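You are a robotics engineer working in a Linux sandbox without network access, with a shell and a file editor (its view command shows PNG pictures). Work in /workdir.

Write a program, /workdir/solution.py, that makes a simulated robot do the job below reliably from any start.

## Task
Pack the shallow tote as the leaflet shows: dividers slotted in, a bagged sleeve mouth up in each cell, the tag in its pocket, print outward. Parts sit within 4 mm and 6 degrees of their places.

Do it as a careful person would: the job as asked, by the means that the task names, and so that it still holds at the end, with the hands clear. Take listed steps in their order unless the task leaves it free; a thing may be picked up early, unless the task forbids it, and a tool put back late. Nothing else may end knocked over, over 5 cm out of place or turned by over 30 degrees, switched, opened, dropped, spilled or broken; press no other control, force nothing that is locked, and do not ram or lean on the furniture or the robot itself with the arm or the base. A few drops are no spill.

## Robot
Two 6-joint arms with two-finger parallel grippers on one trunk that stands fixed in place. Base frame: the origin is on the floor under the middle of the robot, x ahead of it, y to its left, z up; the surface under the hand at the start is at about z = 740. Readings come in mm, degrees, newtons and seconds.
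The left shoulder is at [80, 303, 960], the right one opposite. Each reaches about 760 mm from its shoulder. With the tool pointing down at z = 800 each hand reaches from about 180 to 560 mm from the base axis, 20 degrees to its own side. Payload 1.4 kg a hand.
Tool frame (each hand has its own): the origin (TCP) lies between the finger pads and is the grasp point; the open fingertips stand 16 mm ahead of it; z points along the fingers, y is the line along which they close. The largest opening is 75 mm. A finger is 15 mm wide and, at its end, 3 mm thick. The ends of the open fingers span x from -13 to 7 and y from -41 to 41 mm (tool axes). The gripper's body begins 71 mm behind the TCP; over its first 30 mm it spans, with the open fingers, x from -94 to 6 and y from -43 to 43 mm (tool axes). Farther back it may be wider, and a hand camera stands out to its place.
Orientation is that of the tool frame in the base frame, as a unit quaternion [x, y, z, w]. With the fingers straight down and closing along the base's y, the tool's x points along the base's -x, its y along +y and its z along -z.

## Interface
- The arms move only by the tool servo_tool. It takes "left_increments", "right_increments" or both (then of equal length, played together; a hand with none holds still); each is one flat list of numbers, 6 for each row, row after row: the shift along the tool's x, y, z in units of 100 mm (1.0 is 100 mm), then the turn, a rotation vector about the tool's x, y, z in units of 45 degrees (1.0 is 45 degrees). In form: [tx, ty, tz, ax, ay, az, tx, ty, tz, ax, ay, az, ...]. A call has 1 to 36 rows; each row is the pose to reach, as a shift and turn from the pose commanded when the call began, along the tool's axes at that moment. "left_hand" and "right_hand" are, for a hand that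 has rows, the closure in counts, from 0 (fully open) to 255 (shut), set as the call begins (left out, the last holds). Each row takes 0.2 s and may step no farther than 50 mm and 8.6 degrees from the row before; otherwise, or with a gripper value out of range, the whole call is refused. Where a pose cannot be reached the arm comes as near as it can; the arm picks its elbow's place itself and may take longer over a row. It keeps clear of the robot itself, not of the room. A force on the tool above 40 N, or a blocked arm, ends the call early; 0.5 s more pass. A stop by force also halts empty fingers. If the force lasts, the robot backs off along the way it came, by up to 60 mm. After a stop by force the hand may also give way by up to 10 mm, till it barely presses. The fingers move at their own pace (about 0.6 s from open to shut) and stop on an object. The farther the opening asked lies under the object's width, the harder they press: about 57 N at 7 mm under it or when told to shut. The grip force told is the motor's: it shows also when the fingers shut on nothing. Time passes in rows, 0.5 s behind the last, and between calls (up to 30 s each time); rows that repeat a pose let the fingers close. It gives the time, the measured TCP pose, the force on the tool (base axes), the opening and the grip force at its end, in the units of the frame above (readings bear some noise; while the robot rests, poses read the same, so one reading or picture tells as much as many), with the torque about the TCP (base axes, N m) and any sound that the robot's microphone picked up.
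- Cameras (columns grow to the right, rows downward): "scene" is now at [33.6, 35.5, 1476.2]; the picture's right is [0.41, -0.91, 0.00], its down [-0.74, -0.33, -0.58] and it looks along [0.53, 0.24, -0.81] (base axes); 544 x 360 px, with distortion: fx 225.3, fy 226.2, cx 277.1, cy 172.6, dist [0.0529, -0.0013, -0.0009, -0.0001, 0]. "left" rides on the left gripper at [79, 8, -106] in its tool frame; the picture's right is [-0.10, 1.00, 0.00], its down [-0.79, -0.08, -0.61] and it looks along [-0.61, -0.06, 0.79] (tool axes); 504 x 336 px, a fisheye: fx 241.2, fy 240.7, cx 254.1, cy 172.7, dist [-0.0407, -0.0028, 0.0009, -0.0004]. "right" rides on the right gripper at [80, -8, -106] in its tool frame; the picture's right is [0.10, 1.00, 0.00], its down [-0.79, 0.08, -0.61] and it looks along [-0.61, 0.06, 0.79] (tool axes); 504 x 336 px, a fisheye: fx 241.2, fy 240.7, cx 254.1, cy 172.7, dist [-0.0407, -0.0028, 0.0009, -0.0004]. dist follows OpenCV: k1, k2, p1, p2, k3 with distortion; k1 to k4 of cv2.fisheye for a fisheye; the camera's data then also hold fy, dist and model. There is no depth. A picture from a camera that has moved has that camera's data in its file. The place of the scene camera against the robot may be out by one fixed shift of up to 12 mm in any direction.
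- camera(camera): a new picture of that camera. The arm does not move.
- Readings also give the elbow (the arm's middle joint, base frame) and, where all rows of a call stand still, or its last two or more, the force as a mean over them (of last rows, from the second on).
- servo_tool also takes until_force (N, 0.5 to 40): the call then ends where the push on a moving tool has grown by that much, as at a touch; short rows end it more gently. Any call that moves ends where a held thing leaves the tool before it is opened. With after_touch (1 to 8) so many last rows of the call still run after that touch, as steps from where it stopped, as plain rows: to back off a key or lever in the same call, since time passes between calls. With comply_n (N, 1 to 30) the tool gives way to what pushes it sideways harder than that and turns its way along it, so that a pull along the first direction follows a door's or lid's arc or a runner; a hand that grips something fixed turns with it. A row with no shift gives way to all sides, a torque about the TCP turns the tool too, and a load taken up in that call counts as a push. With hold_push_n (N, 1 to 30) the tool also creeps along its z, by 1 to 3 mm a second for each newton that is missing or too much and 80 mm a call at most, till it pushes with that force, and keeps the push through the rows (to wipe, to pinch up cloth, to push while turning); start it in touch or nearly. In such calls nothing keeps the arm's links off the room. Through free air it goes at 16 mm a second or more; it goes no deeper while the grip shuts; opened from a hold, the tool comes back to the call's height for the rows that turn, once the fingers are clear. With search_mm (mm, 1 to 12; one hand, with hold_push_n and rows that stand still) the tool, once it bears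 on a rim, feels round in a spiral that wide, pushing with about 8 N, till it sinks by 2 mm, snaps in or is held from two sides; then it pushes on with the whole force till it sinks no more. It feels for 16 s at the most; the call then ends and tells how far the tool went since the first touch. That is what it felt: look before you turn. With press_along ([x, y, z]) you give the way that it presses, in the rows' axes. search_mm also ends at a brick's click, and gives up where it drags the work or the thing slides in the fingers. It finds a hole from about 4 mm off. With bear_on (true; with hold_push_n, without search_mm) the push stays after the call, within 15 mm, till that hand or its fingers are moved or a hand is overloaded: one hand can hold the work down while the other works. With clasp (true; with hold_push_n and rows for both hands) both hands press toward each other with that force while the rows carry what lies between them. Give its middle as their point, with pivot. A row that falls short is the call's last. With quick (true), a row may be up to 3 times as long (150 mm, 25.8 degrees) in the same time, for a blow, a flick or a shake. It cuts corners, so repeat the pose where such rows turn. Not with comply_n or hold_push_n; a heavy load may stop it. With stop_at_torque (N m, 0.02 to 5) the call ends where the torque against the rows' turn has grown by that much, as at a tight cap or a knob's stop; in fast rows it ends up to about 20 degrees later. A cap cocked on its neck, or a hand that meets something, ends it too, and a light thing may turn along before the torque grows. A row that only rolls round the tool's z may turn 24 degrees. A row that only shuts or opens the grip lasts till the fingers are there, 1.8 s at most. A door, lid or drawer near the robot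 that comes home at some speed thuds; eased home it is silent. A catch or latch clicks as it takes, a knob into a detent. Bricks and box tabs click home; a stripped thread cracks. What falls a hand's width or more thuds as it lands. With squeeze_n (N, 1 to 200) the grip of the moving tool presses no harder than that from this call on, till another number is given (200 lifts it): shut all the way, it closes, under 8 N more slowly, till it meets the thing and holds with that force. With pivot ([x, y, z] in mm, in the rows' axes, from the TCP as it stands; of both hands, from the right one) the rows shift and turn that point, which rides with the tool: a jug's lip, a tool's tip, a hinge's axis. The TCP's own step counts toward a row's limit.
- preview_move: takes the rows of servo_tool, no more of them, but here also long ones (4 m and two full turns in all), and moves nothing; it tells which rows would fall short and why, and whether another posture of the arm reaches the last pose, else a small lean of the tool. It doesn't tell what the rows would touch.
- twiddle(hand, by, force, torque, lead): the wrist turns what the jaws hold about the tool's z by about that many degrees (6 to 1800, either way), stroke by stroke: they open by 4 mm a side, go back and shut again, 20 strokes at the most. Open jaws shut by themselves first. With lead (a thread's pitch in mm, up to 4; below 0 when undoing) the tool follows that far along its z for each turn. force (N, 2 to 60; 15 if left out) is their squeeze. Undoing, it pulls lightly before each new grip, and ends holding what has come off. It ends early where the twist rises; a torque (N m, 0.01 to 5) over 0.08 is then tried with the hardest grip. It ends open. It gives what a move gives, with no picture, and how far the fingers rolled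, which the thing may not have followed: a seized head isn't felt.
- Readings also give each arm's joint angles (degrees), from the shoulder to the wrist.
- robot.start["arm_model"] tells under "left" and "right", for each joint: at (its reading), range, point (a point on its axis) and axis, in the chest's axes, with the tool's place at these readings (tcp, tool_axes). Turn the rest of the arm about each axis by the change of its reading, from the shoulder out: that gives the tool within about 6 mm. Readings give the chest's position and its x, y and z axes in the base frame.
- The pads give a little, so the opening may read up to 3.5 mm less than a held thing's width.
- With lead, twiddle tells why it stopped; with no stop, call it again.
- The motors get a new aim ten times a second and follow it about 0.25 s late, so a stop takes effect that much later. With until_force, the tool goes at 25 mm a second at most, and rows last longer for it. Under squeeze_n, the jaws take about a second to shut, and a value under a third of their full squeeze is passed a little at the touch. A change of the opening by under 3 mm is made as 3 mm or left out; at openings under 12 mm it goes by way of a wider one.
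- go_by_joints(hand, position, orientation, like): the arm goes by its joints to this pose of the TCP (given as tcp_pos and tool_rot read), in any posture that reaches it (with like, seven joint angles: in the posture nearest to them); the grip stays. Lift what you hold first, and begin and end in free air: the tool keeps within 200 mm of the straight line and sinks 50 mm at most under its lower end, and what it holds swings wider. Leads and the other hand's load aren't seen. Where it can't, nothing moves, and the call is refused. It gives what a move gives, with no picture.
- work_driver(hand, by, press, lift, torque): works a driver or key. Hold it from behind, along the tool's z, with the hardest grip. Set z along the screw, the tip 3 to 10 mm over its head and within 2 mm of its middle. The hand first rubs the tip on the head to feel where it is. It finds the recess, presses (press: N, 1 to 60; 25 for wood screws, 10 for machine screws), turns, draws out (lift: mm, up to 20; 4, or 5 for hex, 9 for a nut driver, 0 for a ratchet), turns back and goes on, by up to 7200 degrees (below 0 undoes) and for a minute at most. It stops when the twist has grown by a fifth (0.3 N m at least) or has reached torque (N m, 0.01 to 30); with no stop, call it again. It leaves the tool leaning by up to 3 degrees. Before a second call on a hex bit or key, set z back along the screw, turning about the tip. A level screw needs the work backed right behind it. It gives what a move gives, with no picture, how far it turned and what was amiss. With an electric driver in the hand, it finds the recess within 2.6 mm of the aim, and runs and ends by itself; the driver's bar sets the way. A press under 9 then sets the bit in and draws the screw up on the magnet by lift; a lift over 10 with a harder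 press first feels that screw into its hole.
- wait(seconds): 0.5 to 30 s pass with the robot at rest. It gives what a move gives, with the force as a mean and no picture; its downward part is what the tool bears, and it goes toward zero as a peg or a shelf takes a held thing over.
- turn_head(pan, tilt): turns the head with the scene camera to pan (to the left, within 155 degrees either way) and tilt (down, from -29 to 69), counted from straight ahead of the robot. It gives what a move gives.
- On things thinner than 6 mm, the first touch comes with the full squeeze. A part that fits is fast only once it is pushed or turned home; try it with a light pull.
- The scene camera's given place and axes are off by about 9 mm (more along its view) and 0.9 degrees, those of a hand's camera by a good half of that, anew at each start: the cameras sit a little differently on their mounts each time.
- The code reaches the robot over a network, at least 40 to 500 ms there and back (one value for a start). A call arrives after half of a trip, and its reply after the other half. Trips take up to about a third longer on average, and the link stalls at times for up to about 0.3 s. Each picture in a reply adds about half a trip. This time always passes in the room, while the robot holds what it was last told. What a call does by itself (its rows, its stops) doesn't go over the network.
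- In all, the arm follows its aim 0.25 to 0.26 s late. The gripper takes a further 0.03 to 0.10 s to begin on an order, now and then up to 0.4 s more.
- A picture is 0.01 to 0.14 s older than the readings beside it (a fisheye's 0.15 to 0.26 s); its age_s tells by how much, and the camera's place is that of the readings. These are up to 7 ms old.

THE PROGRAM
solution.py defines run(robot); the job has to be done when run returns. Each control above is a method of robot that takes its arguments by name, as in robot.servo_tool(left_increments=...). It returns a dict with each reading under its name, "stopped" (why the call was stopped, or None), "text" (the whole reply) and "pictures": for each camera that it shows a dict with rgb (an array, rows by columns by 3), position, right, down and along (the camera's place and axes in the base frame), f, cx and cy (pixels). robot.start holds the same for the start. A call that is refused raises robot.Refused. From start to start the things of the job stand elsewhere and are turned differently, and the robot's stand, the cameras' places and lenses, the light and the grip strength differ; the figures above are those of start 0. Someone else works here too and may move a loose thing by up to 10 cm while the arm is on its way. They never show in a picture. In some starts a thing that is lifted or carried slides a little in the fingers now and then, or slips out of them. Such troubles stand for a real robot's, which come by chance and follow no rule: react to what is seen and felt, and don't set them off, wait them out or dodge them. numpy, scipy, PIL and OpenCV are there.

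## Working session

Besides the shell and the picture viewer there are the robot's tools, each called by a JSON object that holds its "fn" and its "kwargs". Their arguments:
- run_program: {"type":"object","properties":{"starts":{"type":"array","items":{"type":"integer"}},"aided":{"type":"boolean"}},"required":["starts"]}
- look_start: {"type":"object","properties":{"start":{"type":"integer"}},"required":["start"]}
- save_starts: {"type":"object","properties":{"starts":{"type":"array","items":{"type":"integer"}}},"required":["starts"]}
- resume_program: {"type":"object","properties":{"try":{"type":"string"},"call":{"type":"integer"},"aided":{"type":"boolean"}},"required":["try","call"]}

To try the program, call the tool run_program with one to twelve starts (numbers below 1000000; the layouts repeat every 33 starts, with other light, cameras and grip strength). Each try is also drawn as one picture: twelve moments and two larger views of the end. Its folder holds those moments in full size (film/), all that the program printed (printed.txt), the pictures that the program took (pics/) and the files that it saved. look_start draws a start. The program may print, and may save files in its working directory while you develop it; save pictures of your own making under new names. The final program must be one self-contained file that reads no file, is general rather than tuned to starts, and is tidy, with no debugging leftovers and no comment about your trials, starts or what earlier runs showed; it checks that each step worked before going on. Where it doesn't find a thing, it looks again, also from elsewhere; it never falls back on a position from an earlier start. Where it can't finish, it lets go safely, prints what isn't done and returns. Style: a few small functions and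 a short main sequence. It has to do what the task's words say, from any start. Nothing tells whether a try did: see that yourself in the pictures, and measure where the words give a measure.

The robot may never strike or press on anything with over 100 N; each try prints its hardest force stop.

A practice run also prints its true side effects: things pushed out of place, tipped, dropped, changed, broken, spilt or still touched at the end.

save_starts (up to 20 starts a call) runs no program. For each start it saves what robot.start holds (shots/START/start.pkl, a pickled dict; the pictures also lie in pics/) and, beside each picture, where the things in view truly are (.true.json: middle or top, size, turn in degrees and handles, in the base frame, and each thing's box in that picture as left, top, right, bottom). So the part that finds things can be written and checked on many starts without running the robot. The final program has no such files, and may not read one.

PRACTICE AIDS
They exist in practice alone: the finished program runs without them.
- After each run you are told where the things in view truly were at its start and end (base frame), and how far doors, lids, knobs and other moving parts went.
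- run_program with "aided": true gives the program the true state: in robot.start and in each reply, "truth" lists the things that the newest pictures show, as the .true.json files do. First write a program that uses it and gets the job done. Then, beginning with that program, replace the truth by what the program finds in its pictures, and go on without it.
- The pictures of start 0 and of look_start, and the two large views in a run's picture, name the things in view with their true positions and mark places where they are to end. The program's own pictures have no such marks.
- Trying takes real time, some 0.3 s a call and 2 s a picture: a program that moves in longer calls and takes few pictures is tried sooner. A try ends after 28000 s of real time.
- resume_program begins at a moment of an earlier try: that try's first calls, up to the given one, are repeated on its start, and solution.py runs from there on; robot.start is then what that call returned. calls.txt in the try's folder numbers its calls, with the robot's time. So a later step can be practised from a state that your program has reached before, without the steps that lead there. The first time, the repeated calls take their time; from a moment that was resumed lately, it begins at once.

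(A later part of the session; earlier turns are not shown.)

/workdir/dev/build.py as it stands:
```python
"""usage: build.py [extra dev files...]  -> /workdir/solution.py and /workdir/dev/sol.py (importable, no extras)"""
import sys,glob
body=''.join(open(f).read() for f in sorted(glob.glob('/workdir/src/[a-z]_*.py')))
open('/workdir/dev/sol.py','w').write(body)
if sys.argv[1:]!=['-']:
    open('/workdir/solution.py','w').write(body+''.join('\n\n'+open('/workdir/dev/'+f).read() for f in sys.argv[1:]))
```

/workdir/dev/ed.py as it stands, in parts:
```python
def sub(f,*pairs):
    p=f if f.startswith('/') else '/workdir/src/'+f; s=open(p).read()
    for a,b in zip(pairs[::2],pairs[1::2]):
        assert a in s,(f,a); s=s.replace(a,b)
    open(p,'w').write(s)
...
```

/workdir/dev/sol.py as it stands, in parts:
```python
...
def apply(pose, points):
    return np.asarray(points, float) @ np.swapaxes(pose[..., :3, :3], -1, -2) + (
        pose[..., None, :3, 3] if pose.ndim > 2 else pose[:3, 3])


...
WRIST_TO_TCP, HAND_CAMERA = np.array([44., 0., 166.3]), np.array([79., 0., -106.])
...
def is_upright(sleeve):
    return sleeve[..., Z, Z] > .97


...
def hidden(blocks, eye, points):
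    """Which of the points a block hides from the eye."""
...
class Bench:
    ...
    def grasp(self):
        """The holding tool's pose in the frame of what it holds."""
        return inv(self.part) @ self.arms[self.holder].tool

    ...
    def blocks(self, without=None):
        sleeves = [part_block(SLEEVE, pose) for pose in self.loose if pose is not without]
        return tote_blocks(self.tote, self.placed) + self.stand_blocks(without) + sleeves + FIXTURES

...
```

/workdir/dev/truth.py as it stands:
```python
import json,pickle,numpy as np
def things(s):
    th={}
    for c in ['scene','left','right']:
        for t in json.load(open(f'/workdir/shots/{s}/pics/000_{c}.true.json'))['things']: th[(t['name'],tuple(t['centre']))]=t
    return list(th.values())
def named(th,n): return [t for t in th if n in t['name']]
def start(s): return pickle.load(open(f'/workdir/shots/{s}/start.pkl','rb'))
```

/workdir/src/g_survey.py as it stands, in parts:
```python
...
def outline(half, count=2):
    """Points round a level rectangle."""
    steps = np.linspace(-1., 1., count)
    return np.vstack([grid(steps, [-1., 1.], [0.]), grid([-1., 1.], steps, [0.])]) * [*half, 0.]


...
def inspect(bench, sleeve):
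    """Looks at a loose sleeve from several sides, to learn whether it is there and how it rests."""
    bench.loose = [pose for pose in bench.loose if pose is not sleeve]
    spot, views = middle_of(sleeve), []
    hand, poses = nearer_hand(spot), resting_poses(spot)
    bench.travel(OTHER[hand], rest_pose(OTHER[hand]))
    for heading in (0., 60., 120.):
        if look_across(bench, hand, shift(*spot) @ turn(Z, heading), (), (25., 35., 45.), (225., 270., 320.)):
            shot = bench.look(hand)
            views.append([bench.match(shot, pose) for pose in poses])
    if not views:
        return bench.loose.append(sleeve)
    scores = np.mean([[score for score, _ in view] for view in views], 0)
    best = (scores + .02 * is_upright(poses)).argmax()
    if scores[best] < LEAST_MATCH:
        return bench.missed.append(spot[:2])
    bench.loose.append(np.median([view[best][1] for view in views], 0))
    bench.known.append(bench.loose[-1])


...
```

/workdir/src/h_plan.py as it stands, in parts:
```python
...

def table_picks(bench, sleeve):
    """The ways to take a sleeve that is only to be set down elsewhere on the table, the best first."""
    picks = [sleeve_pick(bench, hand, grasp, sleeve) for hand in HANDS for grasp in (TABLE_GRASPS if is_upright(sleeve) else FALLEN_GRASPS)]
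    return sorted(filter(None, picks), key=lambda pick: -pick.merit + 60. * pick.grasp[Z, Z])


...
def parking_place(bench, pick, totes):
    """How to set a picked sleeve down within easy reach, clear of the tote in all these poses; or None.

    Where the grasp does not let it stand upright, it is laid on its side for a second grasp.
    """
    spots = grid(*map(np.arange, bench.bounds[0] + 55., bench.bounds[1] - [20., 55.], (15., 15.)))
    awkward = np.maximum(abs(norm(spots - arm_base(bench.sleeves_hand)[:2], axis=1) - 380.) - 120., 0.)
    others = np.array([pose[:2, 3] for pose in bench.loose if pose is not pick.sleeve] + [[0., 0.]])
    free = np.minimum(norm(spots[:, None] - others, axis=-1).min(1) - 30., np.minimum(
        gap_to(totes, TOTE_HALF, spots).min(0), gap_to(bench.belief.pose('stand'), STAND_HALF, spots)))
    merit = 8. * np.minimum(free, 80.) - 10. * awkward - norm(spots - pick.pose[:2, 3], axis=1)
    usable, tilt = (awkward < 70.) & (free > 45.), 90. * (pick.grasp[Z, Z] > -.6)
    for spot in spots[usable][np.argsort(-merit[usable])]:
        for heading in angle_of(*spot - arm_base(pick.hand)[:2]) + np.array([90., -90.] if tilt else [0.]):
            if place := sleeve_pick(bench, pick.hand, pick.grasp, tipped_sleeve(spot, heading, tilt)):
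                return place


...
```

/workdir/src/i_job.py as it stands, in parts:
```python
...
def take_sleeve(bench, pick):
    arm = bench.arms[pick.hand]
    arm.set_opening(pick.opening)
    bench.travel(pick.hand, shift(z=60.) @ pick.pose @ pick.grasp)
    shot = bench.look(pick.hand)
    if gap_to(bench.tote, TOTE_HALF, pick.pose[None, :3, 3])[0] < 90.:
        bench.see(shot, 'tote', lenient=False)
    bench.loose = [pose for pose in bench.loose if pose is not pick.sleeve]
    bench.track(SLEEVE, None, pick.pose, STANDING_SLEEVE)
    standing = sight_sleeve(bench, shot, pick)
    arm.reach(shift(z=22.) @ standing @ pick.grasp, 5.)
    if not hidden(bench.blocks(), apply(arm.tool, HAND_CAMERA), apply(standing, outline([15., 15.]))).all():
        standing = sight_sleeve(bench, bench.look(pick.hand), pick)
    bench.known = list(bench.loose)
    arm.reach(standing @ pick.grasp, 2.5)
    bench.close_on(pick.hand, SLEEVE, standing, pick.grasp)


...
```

View /workdir/runs/028_start7/film.png

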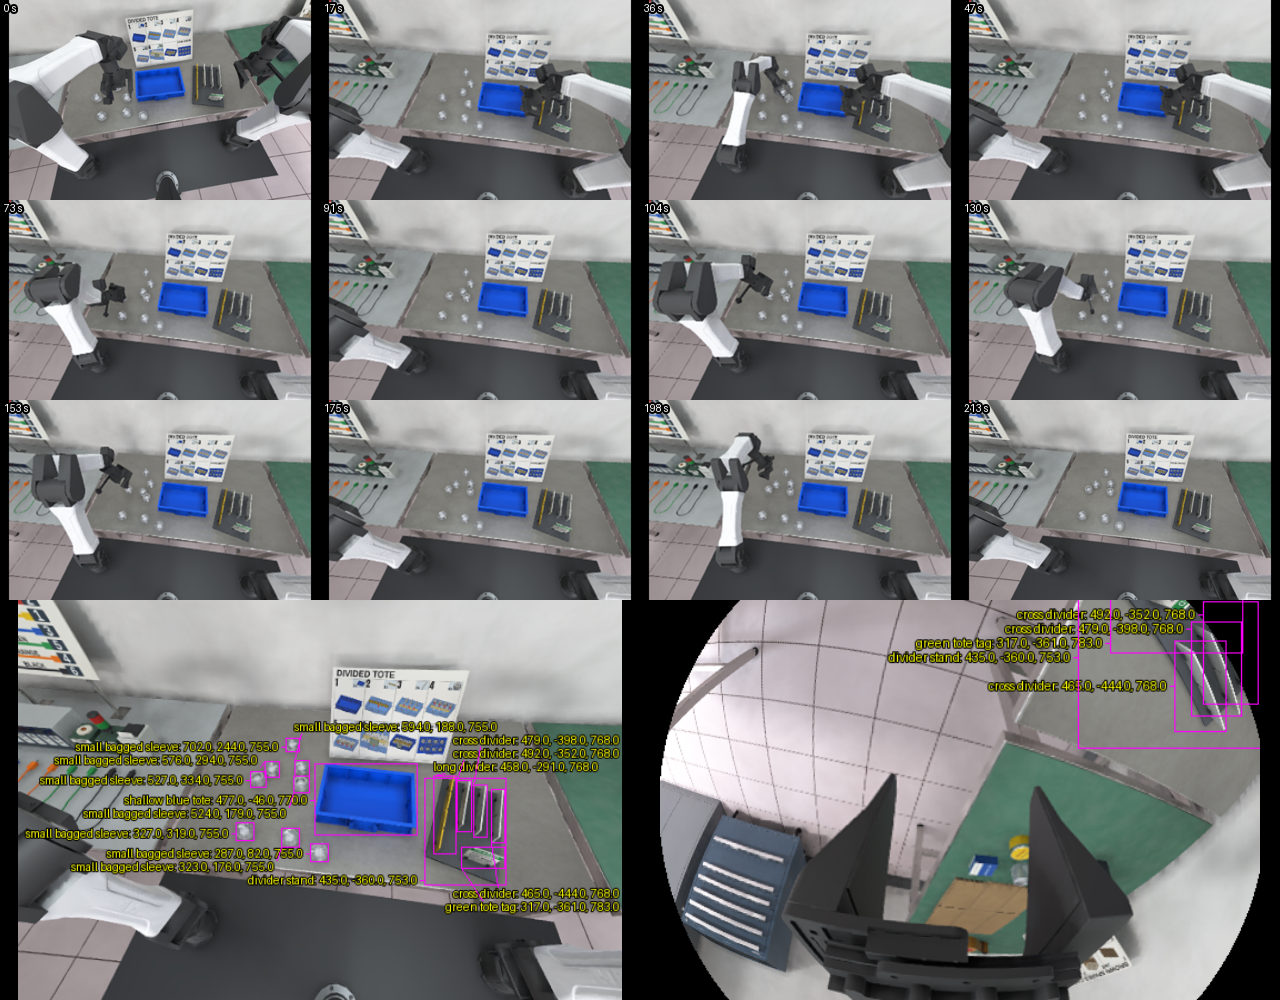

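```bash
cd /workdir; python - <<'E'
import sys; sys.path.insert(0,'dev')
from ed import *
sub('h_plan.py',
"""def table_picks(bench, sleeve):""",
"""def laid_down(pick):
    \"\"\"Whether the grasp leans too far for the sleeve to be stood upright with it.\"\"\"
    return pick.grasp[Z, Z] > -.6


def table_picks(bench, sleeve):""",
"key=lambda pick: -pick.merit + 60. * pick.grasp[Z, Z])","key=lambda pick: (laid_down(pick), 60. * pick.grasp[Z, Z] - pick.merit))",
"90. * (pick.grasp[Z, Z] > -.6)","90. * laid_down(pick)")
sub('i_job.py',
"    if not hidden(bench.blocks(), apply(arm.tool, HAND_CAMERA), apply(standing, outline([15., 15.]))).all():",
"    if is_upright(standing) and not hidden(bench.blocks(), apply(arm.tool, HAND_CAMERA), apply(standing, outline([15., 15.]))).all():")
sub('g_survey.py',"best = (scores + .02 * is_upright(poses)).argmax()","best = (scores + .01 * poses[:, :3, Z] @ sleeve[:3, Z]).argmax()")
E
python dev/build.py log.py tip.py
```

```text
(no output)
```

{"fn": "run_program", "kwargs": {"starts": [2,3,7,20,11,16], "aided": true}}

```text
start 2: the program ran to its end; ended at 310 s after 130 calls; force stops 0; side effects: none; picture: runs/029_start2/film.png
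truly, at the start (base frame, mm): shallow blue tote middle [509.0, 57.0, 770.0], turned -13.0 degrees; long divider middle [521.0, -133.0, 768.0], turned -6.0 degrees; cross divider middle [566.0, -186.0, 768.0], turned -6.0 degrees; cross divider middle [561.0, -234.0, 768.0], turned -6.0 degrees; cross divider middle [556.0, -281.0, 768.0], turned -6.0 degrees; green tote tag middle [396.0, -228.0, 783.0], turned -96.0 degrees; small bagged sleeve middle [425.0, 351.0, 755.0], turned -158.0 degrees; small bagged sleeve middle [614.0, 304.0, 755.0], turned -88.0 degrees; small bagged sleeve middle [442.0, 435.0, 755.0], turned 99.0 degrees; small bagged sleeve middle [488.0, 267.0, 755.0], turned 11.0 degrees; small bagged sleeve middle [476.0, 533.0, 755.0], turned 82.0 degrees; small bagged sleeve middle [668.0, 523.0, 755.0], turned 151.0 degrees; small bagged sleeve middle [702.0, 246.0, 755.0], turned 19.0 degrees; small bagged sleeve middle [566.0, 408.0, 755.0], turned -136.0 degrees; divider stand middle [511.0, -204.0, 753.0], turned -96.0 degrees
truly, at the end (base frame, mm): shallow blue tote middle [509.0, 57.0, 770.0], turned -13.0 degrees; long divider middle [521.0, -133.0, 768.0], turned -6.0 degrees; cross divider middle [566.0, -186.0, 768.0], turned -6.0 degrees; cross divider middle [561.0, -234.0, 768.0], turned -6.0 degrees; cross divider middle [556.0, -281.0, 768.0], turned -6.0 degrees; green tote tag middle [396.0, -228.0, 783.0], turned -96.0 degrees; small bagged sleeve middle [442.0, 276.0, 755.0], turned 129.0 degrees; small bagged sleeve middle [614.0, 304.0, 755.0], turned -88.0 degrees; small bagged sleeve middle [396.0, 435.0, 755.0], turned 49.0 degrees; small bagged sleeve middle [523.0, 210.0, 755.0], turned 11.0 degrees; small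 bagged sleeve middle [476.0, 533.0, 755.0], turned 82.0 degrees; small bagged sleeve middle [668.0, 523.0, 755.0], turned 151.0 degrees; small bagged sleeve middle [702.0, 246.0, 755.0], turned 19.0 degrees; small bagged sleeve middle [566.0, 408.0, 755.0], turned -136.0 degrees
spoilt [436 335 755] 180
spoilt [406 440 764] 90
t114 inspect 3 views: up 0.50 inv 0.56 lying 0.29 (rev 0.29) -> (array([430, 336, 755]), 180) truth [431.0, 339.0, 755.0] 180
t129 inspect 3 views: up 0.28 inv 0.22 lying 0.45 (rev 0.41) -> (array([408, 436, 764]), 90) truth [409.0, 437.0, 764.0] 90
t144 inspect 3 views: up 0.54 inv 0.36 lying 0.31 (rev 0.22) -> (array([523, 207, 755]), 0) truth [523.0, 210.0, 755.0] 0
t184 inspect 3 views: up 0.32 inv 0.24 lying 0.43 (rev 0.37) -> (array([430, 271, 764]), 90) truth [431.0, 277.0, 764.0] 90
t225 inspect 3 views: up 0.46 inv 0.32 lying 0.26 (rev 0.25) -> (array([396, 436, 755]), 0) truth [396.0, 435.0, 755.0] 0
t266 inspect 3 views: up 0.33 inv 0.24 lying 0.45 (rev 0.44) -> (array([436, 269, 764]), 90) truth [435.0, 271.0, 764.0] 90
t304 inspect 3 views: up 0.45 inv 0.33 lying 0.25 (rev 0.23) -> (array([444, 275, 755]), 0) truth [442.0, 276.0, 755.0] 0
end []

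start 3: the program ran to its end; ended at 154 s after 66 calls; force stops 0; side effects: cell sleeve1 on the floor; picture: runs/029_start3/film.png
truly, at the start (base frame, mm): shallow blue tote middle [448.0, 141.0, 770.0], turned -91.0 degrees; long divider middle [456.0, -104.0, 768.0], turned 5.0 degrees; cross divider middle [510.0, -148.0, 768.0], turned 5.0 degrees; cross divider middle [514.0, -196.0, 768.0], turned 5.0 degrees; cross divider middle [518.0, -243.0, 768.0], turned 5.0 degrees; green tote tag middle [350.0, -220.0, 783.0], turned -85.0 degrees; small bagged sleeve middle [300.0, 192.0, 755.0], turned -87.0 degrees; small bagged sleeve middle [321.0, 597.0, 755.0], turned 175.0 degrees; small bagged sleeve middle [367.0, 403.0, 755.0], turned 161.0 degrees; small bagged sleeve middle [453.0, 343.0, 755.0], turned 54.0 degrees; small bagged sleeve middle [483.0, 672.0, 755.0], turned -98.0 degrees; small bagged sleeve middle [259.0, 400.0, 755.0], turned -26.0 degrees; small bagged sleeve middle [608.0, 71.0, 755.0], turned 141.0 degrees; small bagged sleeve middle [524.0, 424.0, 755.0], turned -177.0 degrees; yellow grease tin middle [365.0, -695.0, 755.0], turned -100.0 degrees; divider stand middle [460.0, -176.0, 753.0], turned -85.0 degrees
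truly, at the end (base frame, mm): shallow blue tote middle [448.0, 141.0, 770.0], turned -91.0 degrees; long divider middle [456.0, -104.0, 768.0], turned 5.0 degrees; cross divider middle [510.0, -148.0, 768.0], turned 5.0 degrees; cross divider middle [514.0, -196.0, 768.0], turned 5.0 degrees; cross divider middle [518.0, -243.0, 768.0], turned 5.0 degrees; green tote tag middle [350.0, -220.0, 783.0], turned -85.0 degrees; small bagged sleeve middle [300.0, 192.0, 755.0], turned -87.0 degrees; small bagged sleeve middle [367.0, 403.0, 755.0], turned 161.0 degrees; small bagged sleeve middle [498.0, 527.0, 755.0], turned 62.0 degrees; small bagged sleeve middle [483.0, 672.0, 755.0], turned -98.0 degrees; small bagged sleeve middle [259.0, 400.0, 755.0], turned -26.0 degrees; small bagged sleeve middle [608.0, 71.0, 755.0], turned 141.0 degrees; small bagged sleeve middle [531.0, 426.0, 755.0], turned -177.0 degrees; yellow grease tin middle [365.0, -695.0, 755.0], turned -100.0 degrees; blue bearing box middle [320.0, -790.0, 751.0], turned -84.0 degrees; bagged bush middle [415.0, -790.0, 760.0], turned -50.0 degrees
t59 step 0 take_sleeve the sleeve was not gripped
the sleeve was not gripped
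spoilt [313 588 764] 90
spoilt [583 348 764] 90
t107 inspect 3 views: up 0.22 inv 0.17 lying 0.35 (rev 0.28) -> (array([586, 338, 764]), 90) truth [585.0, 348.0, 764.0] 90
t107 inspect: no views
t149 inspect 3 views: up 0.48 inv 0.30 lying 0.26 (rev 0.21) -> (array([496, 528, 755]), 0) truth [498.0, 527.0, 755.0] 0
end []

start 7: the program ran to its end; ended at 248 s after 98 calls; force stops 0; side effects: none; picture: runs/029_start7/film.png
truly, at the start (base frame, mm): shallow blue tote middle [477.0, -46.0, 770.0], turned -92.0 degrees; long divider middle [458.0, -291.0, 768.0], turned -16.0 degrees; cross divider middle [492.0, -352.0, 768.0], turned -16.0 degrees; cross divider middle [479.0, -398.0, 768.0], turned -16.0 degrees; cross divider middle [465.0, -444.0, 768.0], turned -16.0 degrees; green tote tag middle [317.0, -361.0, 783.0], turned -106.0 degrees; small bagged sleeve middle [455.0, 356.0, 755.0], turned -24.0 degrees; small bagged sleeve middle [287.0, 82.0, 755.0], turned -158.0 degrees; small bagged sleeve middle [424.0, 173.0, 755.0], turned -21.0 degrees; small bagged sleeve middle [323.0, 176.0, 755.0], turned 44.0 degrees; small bagged sleeve middle [702.0, 244.0, 755.0], turned -121.0 degrees; small bagged sleeve middle [594.0, 188.0, 755.0], turned 54.0 degrees; small bagged sleeve middle [516.0, 230.0, 755.0], turned -87.0 degrees; small bagged sleeve middle [327.0, 319.0, 755.0], turned 39.0 degrees; divider stand middle [435.0, -360.0, 753.0], turned -106.0 degrees
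truly, at the end (base frame, mm): shallow blue tote middle [477.0, -46.0, 770.0], turned -92.0 degrees; long divider middle [458.0, -291.0, 768.0], turned -16.0 degrees; cross divider middle [492.0, -352.0, 768.0], turned -16.0 degrees; cross divider middle [479.0, -398.0, 768.0], turned -16.0 degrees; cross divider middle [465.0, -444.0, 768.0], turned -16.0 degrees; green tote tag middle [317.0, -361.0, 783.0], turned -106.0 degrees; small bagged sleeve middle [554.0, 358.0, 755.0], turned 146.0 degrees; small bagged sleeve middle [287.0, 82.0, 755.0], turned -158.0 degrees; small bagged sleeve middle [437.0, 190.0, 755.0], turned -69.0 degrees; small bagged sleeve middle [323.0, 176.0, 755.0], turned 44.0 degrees; small bagged sleeve middle [702.0, 244.0, 755.0], turned -121.0 degrees; small bagged sleeve middle [594.0, 188.0, 755.0], turned 54.0 degrees; small bagged sleeve middle [516.0, 230.0, 755.0], turned -87.0 degrees; small bagged sleeve middle [327.0, 319.0, 755.0], turned 39.0 degrees; divider stand middle [435.0, -360.0, 753.0], turned -106.0 degrees
t52 step 0 take_sleeve there is no room for the fingers round a sleeve
there is no room for the fingers round a sleeve
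spoilt [432 174 764] 90
spoilt [462 354 764] 90
t109 inspect 3 views: up 0.29 inv 0.21 lying 0.50 (rev 0.38) -> (array([434, 167, 764]), 90) truth [434.0, 166.0, 764.0] 90
t125 inspect 3 views: up 0.29 inv 0.26 lying 0.41 (rev 0.36) -> (array([471, 343, 764]), 90) truth [475.0, 336.0, 764.0] 90
t170 inspect 3 views: up 0.50 inv 0.34 lying 0.26 (rev 0.23) -> (array([435, 192, 755]), 0) truth [437.0, 190.0, 755.0] 0
t178 step 0 take_sleeve a sleeve is not where it was
t203 inspect 3 views: up 0.28 inv 0.24 lying 0.41 (rev 0.39) -> (array([535, 360, 764]), 90) truth [540.0, 351.0, 764.0] 90
t241 inspect 3 views: up 0.46 inv 0.31 lying 0.25 (rev 0.21) -> (array([546, 368, 755]), 0) truth [554.0, 358.0, 755.0] 0
end []

start 20: the program ran to its end; ended at 249 s after 102 calls; force stops 0; side effects: none; picture: runs/029_start20/film.png
truly, at the start (base frame, mm): shallow blue tote middle [491.0, -47.0, 770.0], turned -5.0 degrees; long divider middle [502.0, -307.0, 768.0], turned 12.0 degrees; cross divider middle [561.0, -344.0, 768.0], turned 12.0 degrees; cross divider middle [570.0, -391.0, 768.0], turned 12.0 degrees; cross divider middle [580.0, -438.0, 768.0], turned 12.0 degrees; green tote tag middle [411.0, -435.0, 783.0], turned -78.0 degrees; small bagged sleeve middle [427.0, 124.0, 755.0], turned -92.0 degrees; small bagged sleeve middle [336.0, 300.0, 755.0], turned -18.0 degrees; small bagged sleeve middle [426.0, 425.0, 755.0], turned 37.0 degrees; small bagged sleeve middle [302.0, 412.0, 755.0], turned 76.0 degrees; small bagged sleeve middle [503.0, 225.0, 755.0], turned -99.0 degrees; small bagged sleeve middle [571.0, 340.0, 755.0], turned 96.0 degrees; small bagged sleeve middle [600.0, 204.0, 755.0], turned 26.0 degrees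; small bagged sleeve middle [419.0, 240.0, 755.0], turned 129.0 degrees; divider stand middle [514.0, -378.0, 753.0], turned -78.0 degrees
truly, at the end (base frame, mm): shallow blue tote middle [528.0, -37.0, 770.0], turned -8.0 degrees; long divider middle [502.0, -307.0, 768.0], turned 12.0 degrees; cross divider middle [561.0, -344.0, 768.0], turned 12.0 degrees; cross divider middle [570.0, -391.0, 768.0], turned 12.0 degrees; cross divider middle [580.0, -438.0, 768.0], turned 12.0 degrees; green tote tag middle [411.0, -435.0, 783.0], turned -78.0 degrees; small bagged sleeve middle [427.0, 124.0, 755.0], turned -92.0 degrees; small bagged sleeve middle [336.0, 300.0, 755.0], turned -18.0 degrees; small bagged sleeve middle [447.0, 396.0, 755.0], turned 144.0 degrees; small bagged sleeve middle [302.0, 412.0, 755.0], turned 76.0 degrees; small bagged sleeve middle [503.0, 225.0, 755.0], turned -99.0 degrees; small bagged sleeve middle [571.0, 340.0, 755.0], turned 96.0 degrees; small bagged sleeve middle [600.0, 204.0, 755.0], turned 26.0 degrees; small bagged sleeve middle [341.0, 186.0, 755.0], turned 129.0 degrees
cannot tip
spoilt [384 -234 764] 90
spoilt [429 426 764] 90
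t102 inspect 3 views: up 0.25 inv 0.23 lying 0.45 (rev 0.38) -> (array([424, 429, 764]), 90) truth [425.0, 421.0, 764.0] 90
t124 inspect 3 views: up 0.27 inv 0.21 lying 0.51 (rev 0.44) -> (array([412, -220, 764]), 90) truth [409.0, -216.0, 764.0] 90
t140 step 0 set_down what the left hand held has slipped out
t168 inspect 3 views: up 0.26 inv 0.21 lying 0.40 (rev 0.36) -> (array([438, 416, 764]), 90) truth [441.0, 409.0, 764.0] 90
t204 inspect 3 views: up 0.43 inv 0.33 lying 0.27 (rev 0.23) -> (array([346, 185, 755]), 0) truth [341.0, 186.0, 755.0] 0
t244 inspect 3 views: up 0.50 inv 0.33 lying 0.26 (rev 0.22) -> (array([445, 402, 755]), 0) truth [447.0, 396.0, 755.0] 0
end []

start 11: the program ran to its end; ended at 214 s after 79 calls; force stops 0; side effects: none; picture: runs/029_start11/film.png
truly, at the start (base frame, mm): shallow blue tote middle [451.0, 150.0, 770.0], turned -90.0 degrees; long divider middle [450.0, -134.0, 768.0], turned 18.0 degrees; cross divider middle [513.0, -164.0, 768.0], turned 18.0 degrees; cross divider middle [528.0, -209.0, 768.0], turned 18.0 degrees; cross divider middle [543.0, -255.0, 768.0], turned 18.0 degrees; green tote tag middle [375.0, -272.0, 783.0], turned -72.0 degrees; small bagged sleeve middle [646.0, 301.0, 755.0], turned -137.0 degrees; small bagged sleeve middle [476.0, 402.0, 755.0], turned -163.0 degrees; small bagged sleeve middle [632.0, 520.0, 755.0], turned -45.0 degrees; small bagged sleeve middle [281.0, 186.0, 755.0], turned -91.0 degrees; small bagged sleeve middle [369.0, 356.0, 755.0], turned -107.0 degrees; small bagged sleeve middle [323.0, 583.0, 755.0], turned -82.0 degrees; small bagged sleeve middle [608.0, 149.0, 755.0], turned 10.0 degrees; small bagged sleeve middle [495.0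, 497.0, 755.0], turned 149.0 degrees; divider stand middle [471.0, -203.0, 753.0], turned -72.0 degrees; yellow grease tin middle [365.0, -695.0, 755.0], turned -100.0 degrees
truly, at the end (base frame, mm): shallow blue tote middle [451.0, 150.0, 770.0], turned -90.0 degrees; long divider middle [450.0, -134.0, 768.0], turned 18.0 degrees; cross divider middle [513.0, -164.0, 768.0], turned 18.0 degrees; cross divider middle [528.0, -209.0, 768.0], turned 18.0 degrees; cross divider middle [543.0, -255.0, 768.0], turned 18.0 degrees; green tote tag middle [375.0, -272.0, 783.0], turned -72.0 degrees; small bagged sleeve middle [646.0, 301.0, 755.0], turned -137.0 degrees; small bagged sleeve middle [501.0, 382.0, 755.0], turned 156.0 degrees; small bagged sleeve middle [632.0, 520.0, 755.0], turned -45.0 degrees; small bagged sleeve middle [281.0, 186.0, 755.0], turned -91.0 degrees; small bagged sleeve middle [369.0, 356.0, 755.0], turned -107.0 degrees; small bagged sleeve middle [332.0, 574.0, 755.0], turned -36.0 degrees; small bagged sleeve middle [608.0, 149.0, 755.0], turned 10.0 degrees; small bagged sleeve middle [507.0, 501.0, 755.0], turned 148.0 degrees; yellow grease tin middle [365.0, -695.0, 755.0], turned -100.0 degrees; blue bearing box middle [320.0, -790.0, 751.0], turned -84.0 degrees
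cannot tip
spoilt [330 599 764] 90
spoilt [480 419 764] 90
t98 inspect 3 views: up 0.25 inv 0.20 lying 0.40 (rev 0.38) -> (array([479, 418, 764]), 90) truth [479.0, 409.0, 764.0] 90
t115 inspect 3 views: up 0.24 inv 0.22 lying 0.42 (rev 0.39) -> (array([326, 600, 764]), 90) truth [333.0, 593.0, 764.0] 90
t161 inspect 3 views: up 0.48 inv 0.33 lying 0.26 (rev 0.23) -> (array([502, 391, 755]), 0) truth [501.0, 382.0, 755.0] 0
t209 inspect 3 views: up 0.43 inv 0.29 lying 0.26 (rev 0.22) -> (array([330, 586, 755]), 0) truth [332.0, 574.0, 755.0] 0
end []

start 16: the program ran to its end; ended at 59 s after 23 calls; force stops 0; side effects: cell sleeve1 is still touched; picture: runs/029_start16/film.png
truly, at the start (base frame, mm): shallow blue tote middle [539.0, -44.0, 770.0], turned -6.0 degrees; long divider middle [456.0, -271.0, 768.0], turned 12.0 degrees; cross divider middle [515.0, -307.0, 768.0], turned 12.0 degrees; cross divider middle [525.0, -354.0, 768.0], turned 12.0 degrees; cross divider middle [535.0, -401.0, 768.0], turned 12.0 degrees; green tote tag middle [365.0, -399.0, 783.0], turned -78.0 degrees; small bagged sleeve middle [459.0, 260.0, 755.0], turned 89.0 degrees; small bagged sleeve middle [402.0, 175.0, 755.0], turned -23.0 degrees; small bagged sleeve middle [340.0, 271.0, 755.0], turned 47.0 degrees; small bagged sleeve middle [380.0, 361.0, 755.0], turned 69.0 degrees; small bagged sleeve middle [665.0, 198.0, 755.0], turned 76.0 degrees; small bagged sleeve middle [381.0, 459.0, 755.0], turned 98.0 degrees; small bagged sleeve middle [493.0, 348.0, 755.0], turned -114.0 degrees; small bagged sleeve middle [629.0, 411.0, 755.0], turned -93.0 degrees; divider stand middle [468.0, -342.0, 753.0], turned -78.0 degrees
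truly, at the end (base frame, mm): shallow blue tote middle [539.0, -44.0, 770.0], turned -6.0 degrees; long divider middle [456.0, -271.0, 768.0], turned 12.0 degrees; cross divider middle [515.0, -307.0, 768.0], turned 12.0 degrees; cross divider middle [525.0, -354.0, 768.0], turned 12.0 degrees; cross divider middle [535.0, -401.0, 768.0], turned 12.0 degrees; green tote tag middle [365.0, -399.0, 783.0], turned -78.0 degrees; small bagged sleeve middle [459.0, 260.0, 755.0], turned 89.0 degrees; small bagged sleeve middle [138.0, -559.0, 962.0], turned -160.0 degrees; small bagged sleeve middle [340.0, 271.0, 755.0], turned 47.0 degrees; small bagged sleeve middle [380.0, 361.0, 755.0], turned 69.0 degrees; small bagged sleeve middle [665.0, 198.0, 755.0], turned 76.0 degrees; small bagged sleeve middle [381.0, 459.0, 755.0], turned 98.0 degrees; small bagged sleeve middle [493.0, 348.0, 755.0], turned -114.0 degrees; small bagged sleeve middle [629.0, 411.0, 755.0], turned -93.0 degrees
t46 step 0 set_down the right arm stopped: row 4 (row 4: the arm would meet the robot's body; short by 8.0 mm and 0.0 degrees)
spoiling: the right arm stopped: row 4 (row 4: the arm would meet the robot's body; short by 8.0 mm and 0.0 degrees)
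end [([138.0, -559.0, 962.0], 42)]
```

```bash
cd /workdir; python dev/build.py log.py; cat dev/simplan.py; time python dev/simplan.py 0 8 2>&1 | tail -30
```

```text
"""Offline walk through the planner. usage: simplan.py first last [perturb seed]"""
import sys,time; sys.path.insert(0,'/workdir/dev')
import sol; from sol import *
import truth; from data import L
np.set_printoptions(precision=0,suppress=True,linewidth=200)
import pickle; BACKS=pickle.load(open("/workdir/dev/backs.pkl","rb"))
class R: pass
OUT=[]
def make(s,rng=None):
    r=R(); r.start=truth.start(s); b=Bench(r); l=L[s]
    b.belief.reset('tote',l['tote'],[1,1,1]); b.belief.reset('stand',l['stand'],[1,1,1]); b.loose=[upright_sleeve(p) for p in l['sleeves']]
    c=apply(b.tote,outline(TOTE_HALF))[:,0]; near=min(c.min(),apply(b.belief.pose('stand'),outline(STAND_HALF))[:,0].min(),min(p[0,3] for p in b.loose)-24)
    b.sleeves_hand='left' if l['stand'][1]<l['tote'][1] else 'right'; ys=[p[1,3] for p in b.loose]+list(apply(b.belief.pose('stand'),outline(STAND_HALF))[:,1]); mid=(min(ys)+max(ys))/2
    b.bounds=np.array([[max([f for f in (140,185,232,280,330) if f<near+4]),mid-560],[max(c.max(),BACKS[s]-25),mid+560]])
    if rng is not None:
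        for _ in range(200):
            t=np.array(l['tote'])+rng.uniform(-1,1,3)*[70,70,12]; T=on_table(t)
            if standing_room(b,T).min()>-12 and gap_to(T,TOTE_HALF,np.array(b.loose)[:,:2,3]).min()>30: b.belief.reset('tote',t,[1,1,1]); break
    return b
def park(b,spots,totes):
  for spot in spots:
    for pick in table_picks(b,spot):
        place=parking_place(b,pick,totes)
        if place:
            b.loose=[p for p in b.loose if p is not spot]+[place.sleeve]; return f'P{pick.hand[0]}{np.degrees(np.arccos(-pick.grasp[0,0])):.0f}'
  raise Trouble('no parking '+' '.join(OUT)+str([(p[:2,3].round(),len(table_picks(b,p))) for p in spots]))
def walk(b,rng):
    out=OUT; out.clear()
    when=rng.integers(0,26) if sys.argv[3:] else -1
    while b.todo:
        if len(b.placed)==when:
            for _ in range(200):
                t=b.belief['tote']+rng.uniform(-1,1,3)*[70,70,12]; T=on_table(t)
                if standing_room(b,T).min()>-12 and (not b.loose or gap_to(T,TOTE_HALF,np.array(b.loose)[:,:2,3]).min()>30): b.belief.reset('tote',t,[1,1,1]); out.append('!'); break
        for k in range(12):
            if in_reach(b,0,b.tote[None],ENOUGH_ROOM)[0] and not hemmed_in(b): break
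            d=plan_drag(b); hit=sleeves_in_the_way(b,d.whole_path).any(0)
            if hit.any(): out.append(park(b,[p for p,h in zip(b.loose,hit) if h],d.whole_path))
            else:
                e=d.totes[-1]; t=np.r_[e[:2,3],angle_of(*e[:2,0])]; old=b.belief['tote']; b.belief.reset('tote',t+rng.normal(size=3)*[3,3,1.5],[1,1,1])
                out.append(f'D{d.hand[0]}{len(d.totes)}({t[0]-old[0]:.0f},{t[1]-old[1]:.0f},{wrap(t[2]-old[2]):.0f})')
        else: raise Trouble('drag loop '+' '.join(out))
        if b.todo[0].part is SLEEVE:
            p=direct_pick(b)
            if not p:
                out.append('R'+park(b,next_sleeves(b),b.tote[None])); p=direct_pick(b)
                if not p: raise Trouble('no pick '+' '.join(out))
            b.loose=[q for q in b.loose if q is not p.sleeve]; out.append('s' if p.hand=='left' else 'S')
        else: out.append('f' if ranked_ways(b)[0].hand=='right' else 'F')
        st=b.todo.pop(0); b.placed.append(st); b.in_stand=[p for p in b.in_stand if p is not st.part]
    return ' '.join(out)
if __name__=='__main__':
    for s in range(int(sys.argv[1]),int(sys.argv[2])):
        rng=np.random.default_rng(s+100*int((sys.argv[3:] or [0])[0])); t0=time.time(); b=make(s,rng if sys.argv[3:] else None)
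        try: o=walk(b,rng)
        except Trouble as t: o=f'FAIL at {len(b.placed)}: {t} tote {b.belief["tote"]} loose {[p[:2,3].round().tolist() for p in b.loose]}'
        print(s,o,'%.0fs'%(time.time()-t0),flush=True)
0 Pl0 Dl16(-120,-60,112) f f f f s s s s s s s RPl44 s f 2s
1 f f f f s s s s s s s s f 0s
2 Dr2(-15,-15,8) f f f Pl0 Dl11(-30,60,-75) f s s s s s s RPl51 s RPl51 s f 3s
3 F Pl0 Dr4(-30,-30,22) f f f s s s s s s s RPl35 s f 3s
4 F f Pr25 Dr5(-15,0,30) f f s s s s s s s s f 2s
5 f f f Pl17 Pl0 Dl12(-90,75,-82) f s s s s s s s RPl35 s f 3s
6 F f f Pl17 Dr3(-15,-30,8) f s S s s s s s RPl17 s Dl9(-75,0,-60) f 3s
7 f f f f s s Dr8(-30,45,-52) s s s S s RPl51 s f 2s
real	0m18.767s
user	0m17.834s
sys	0m1.119s
```

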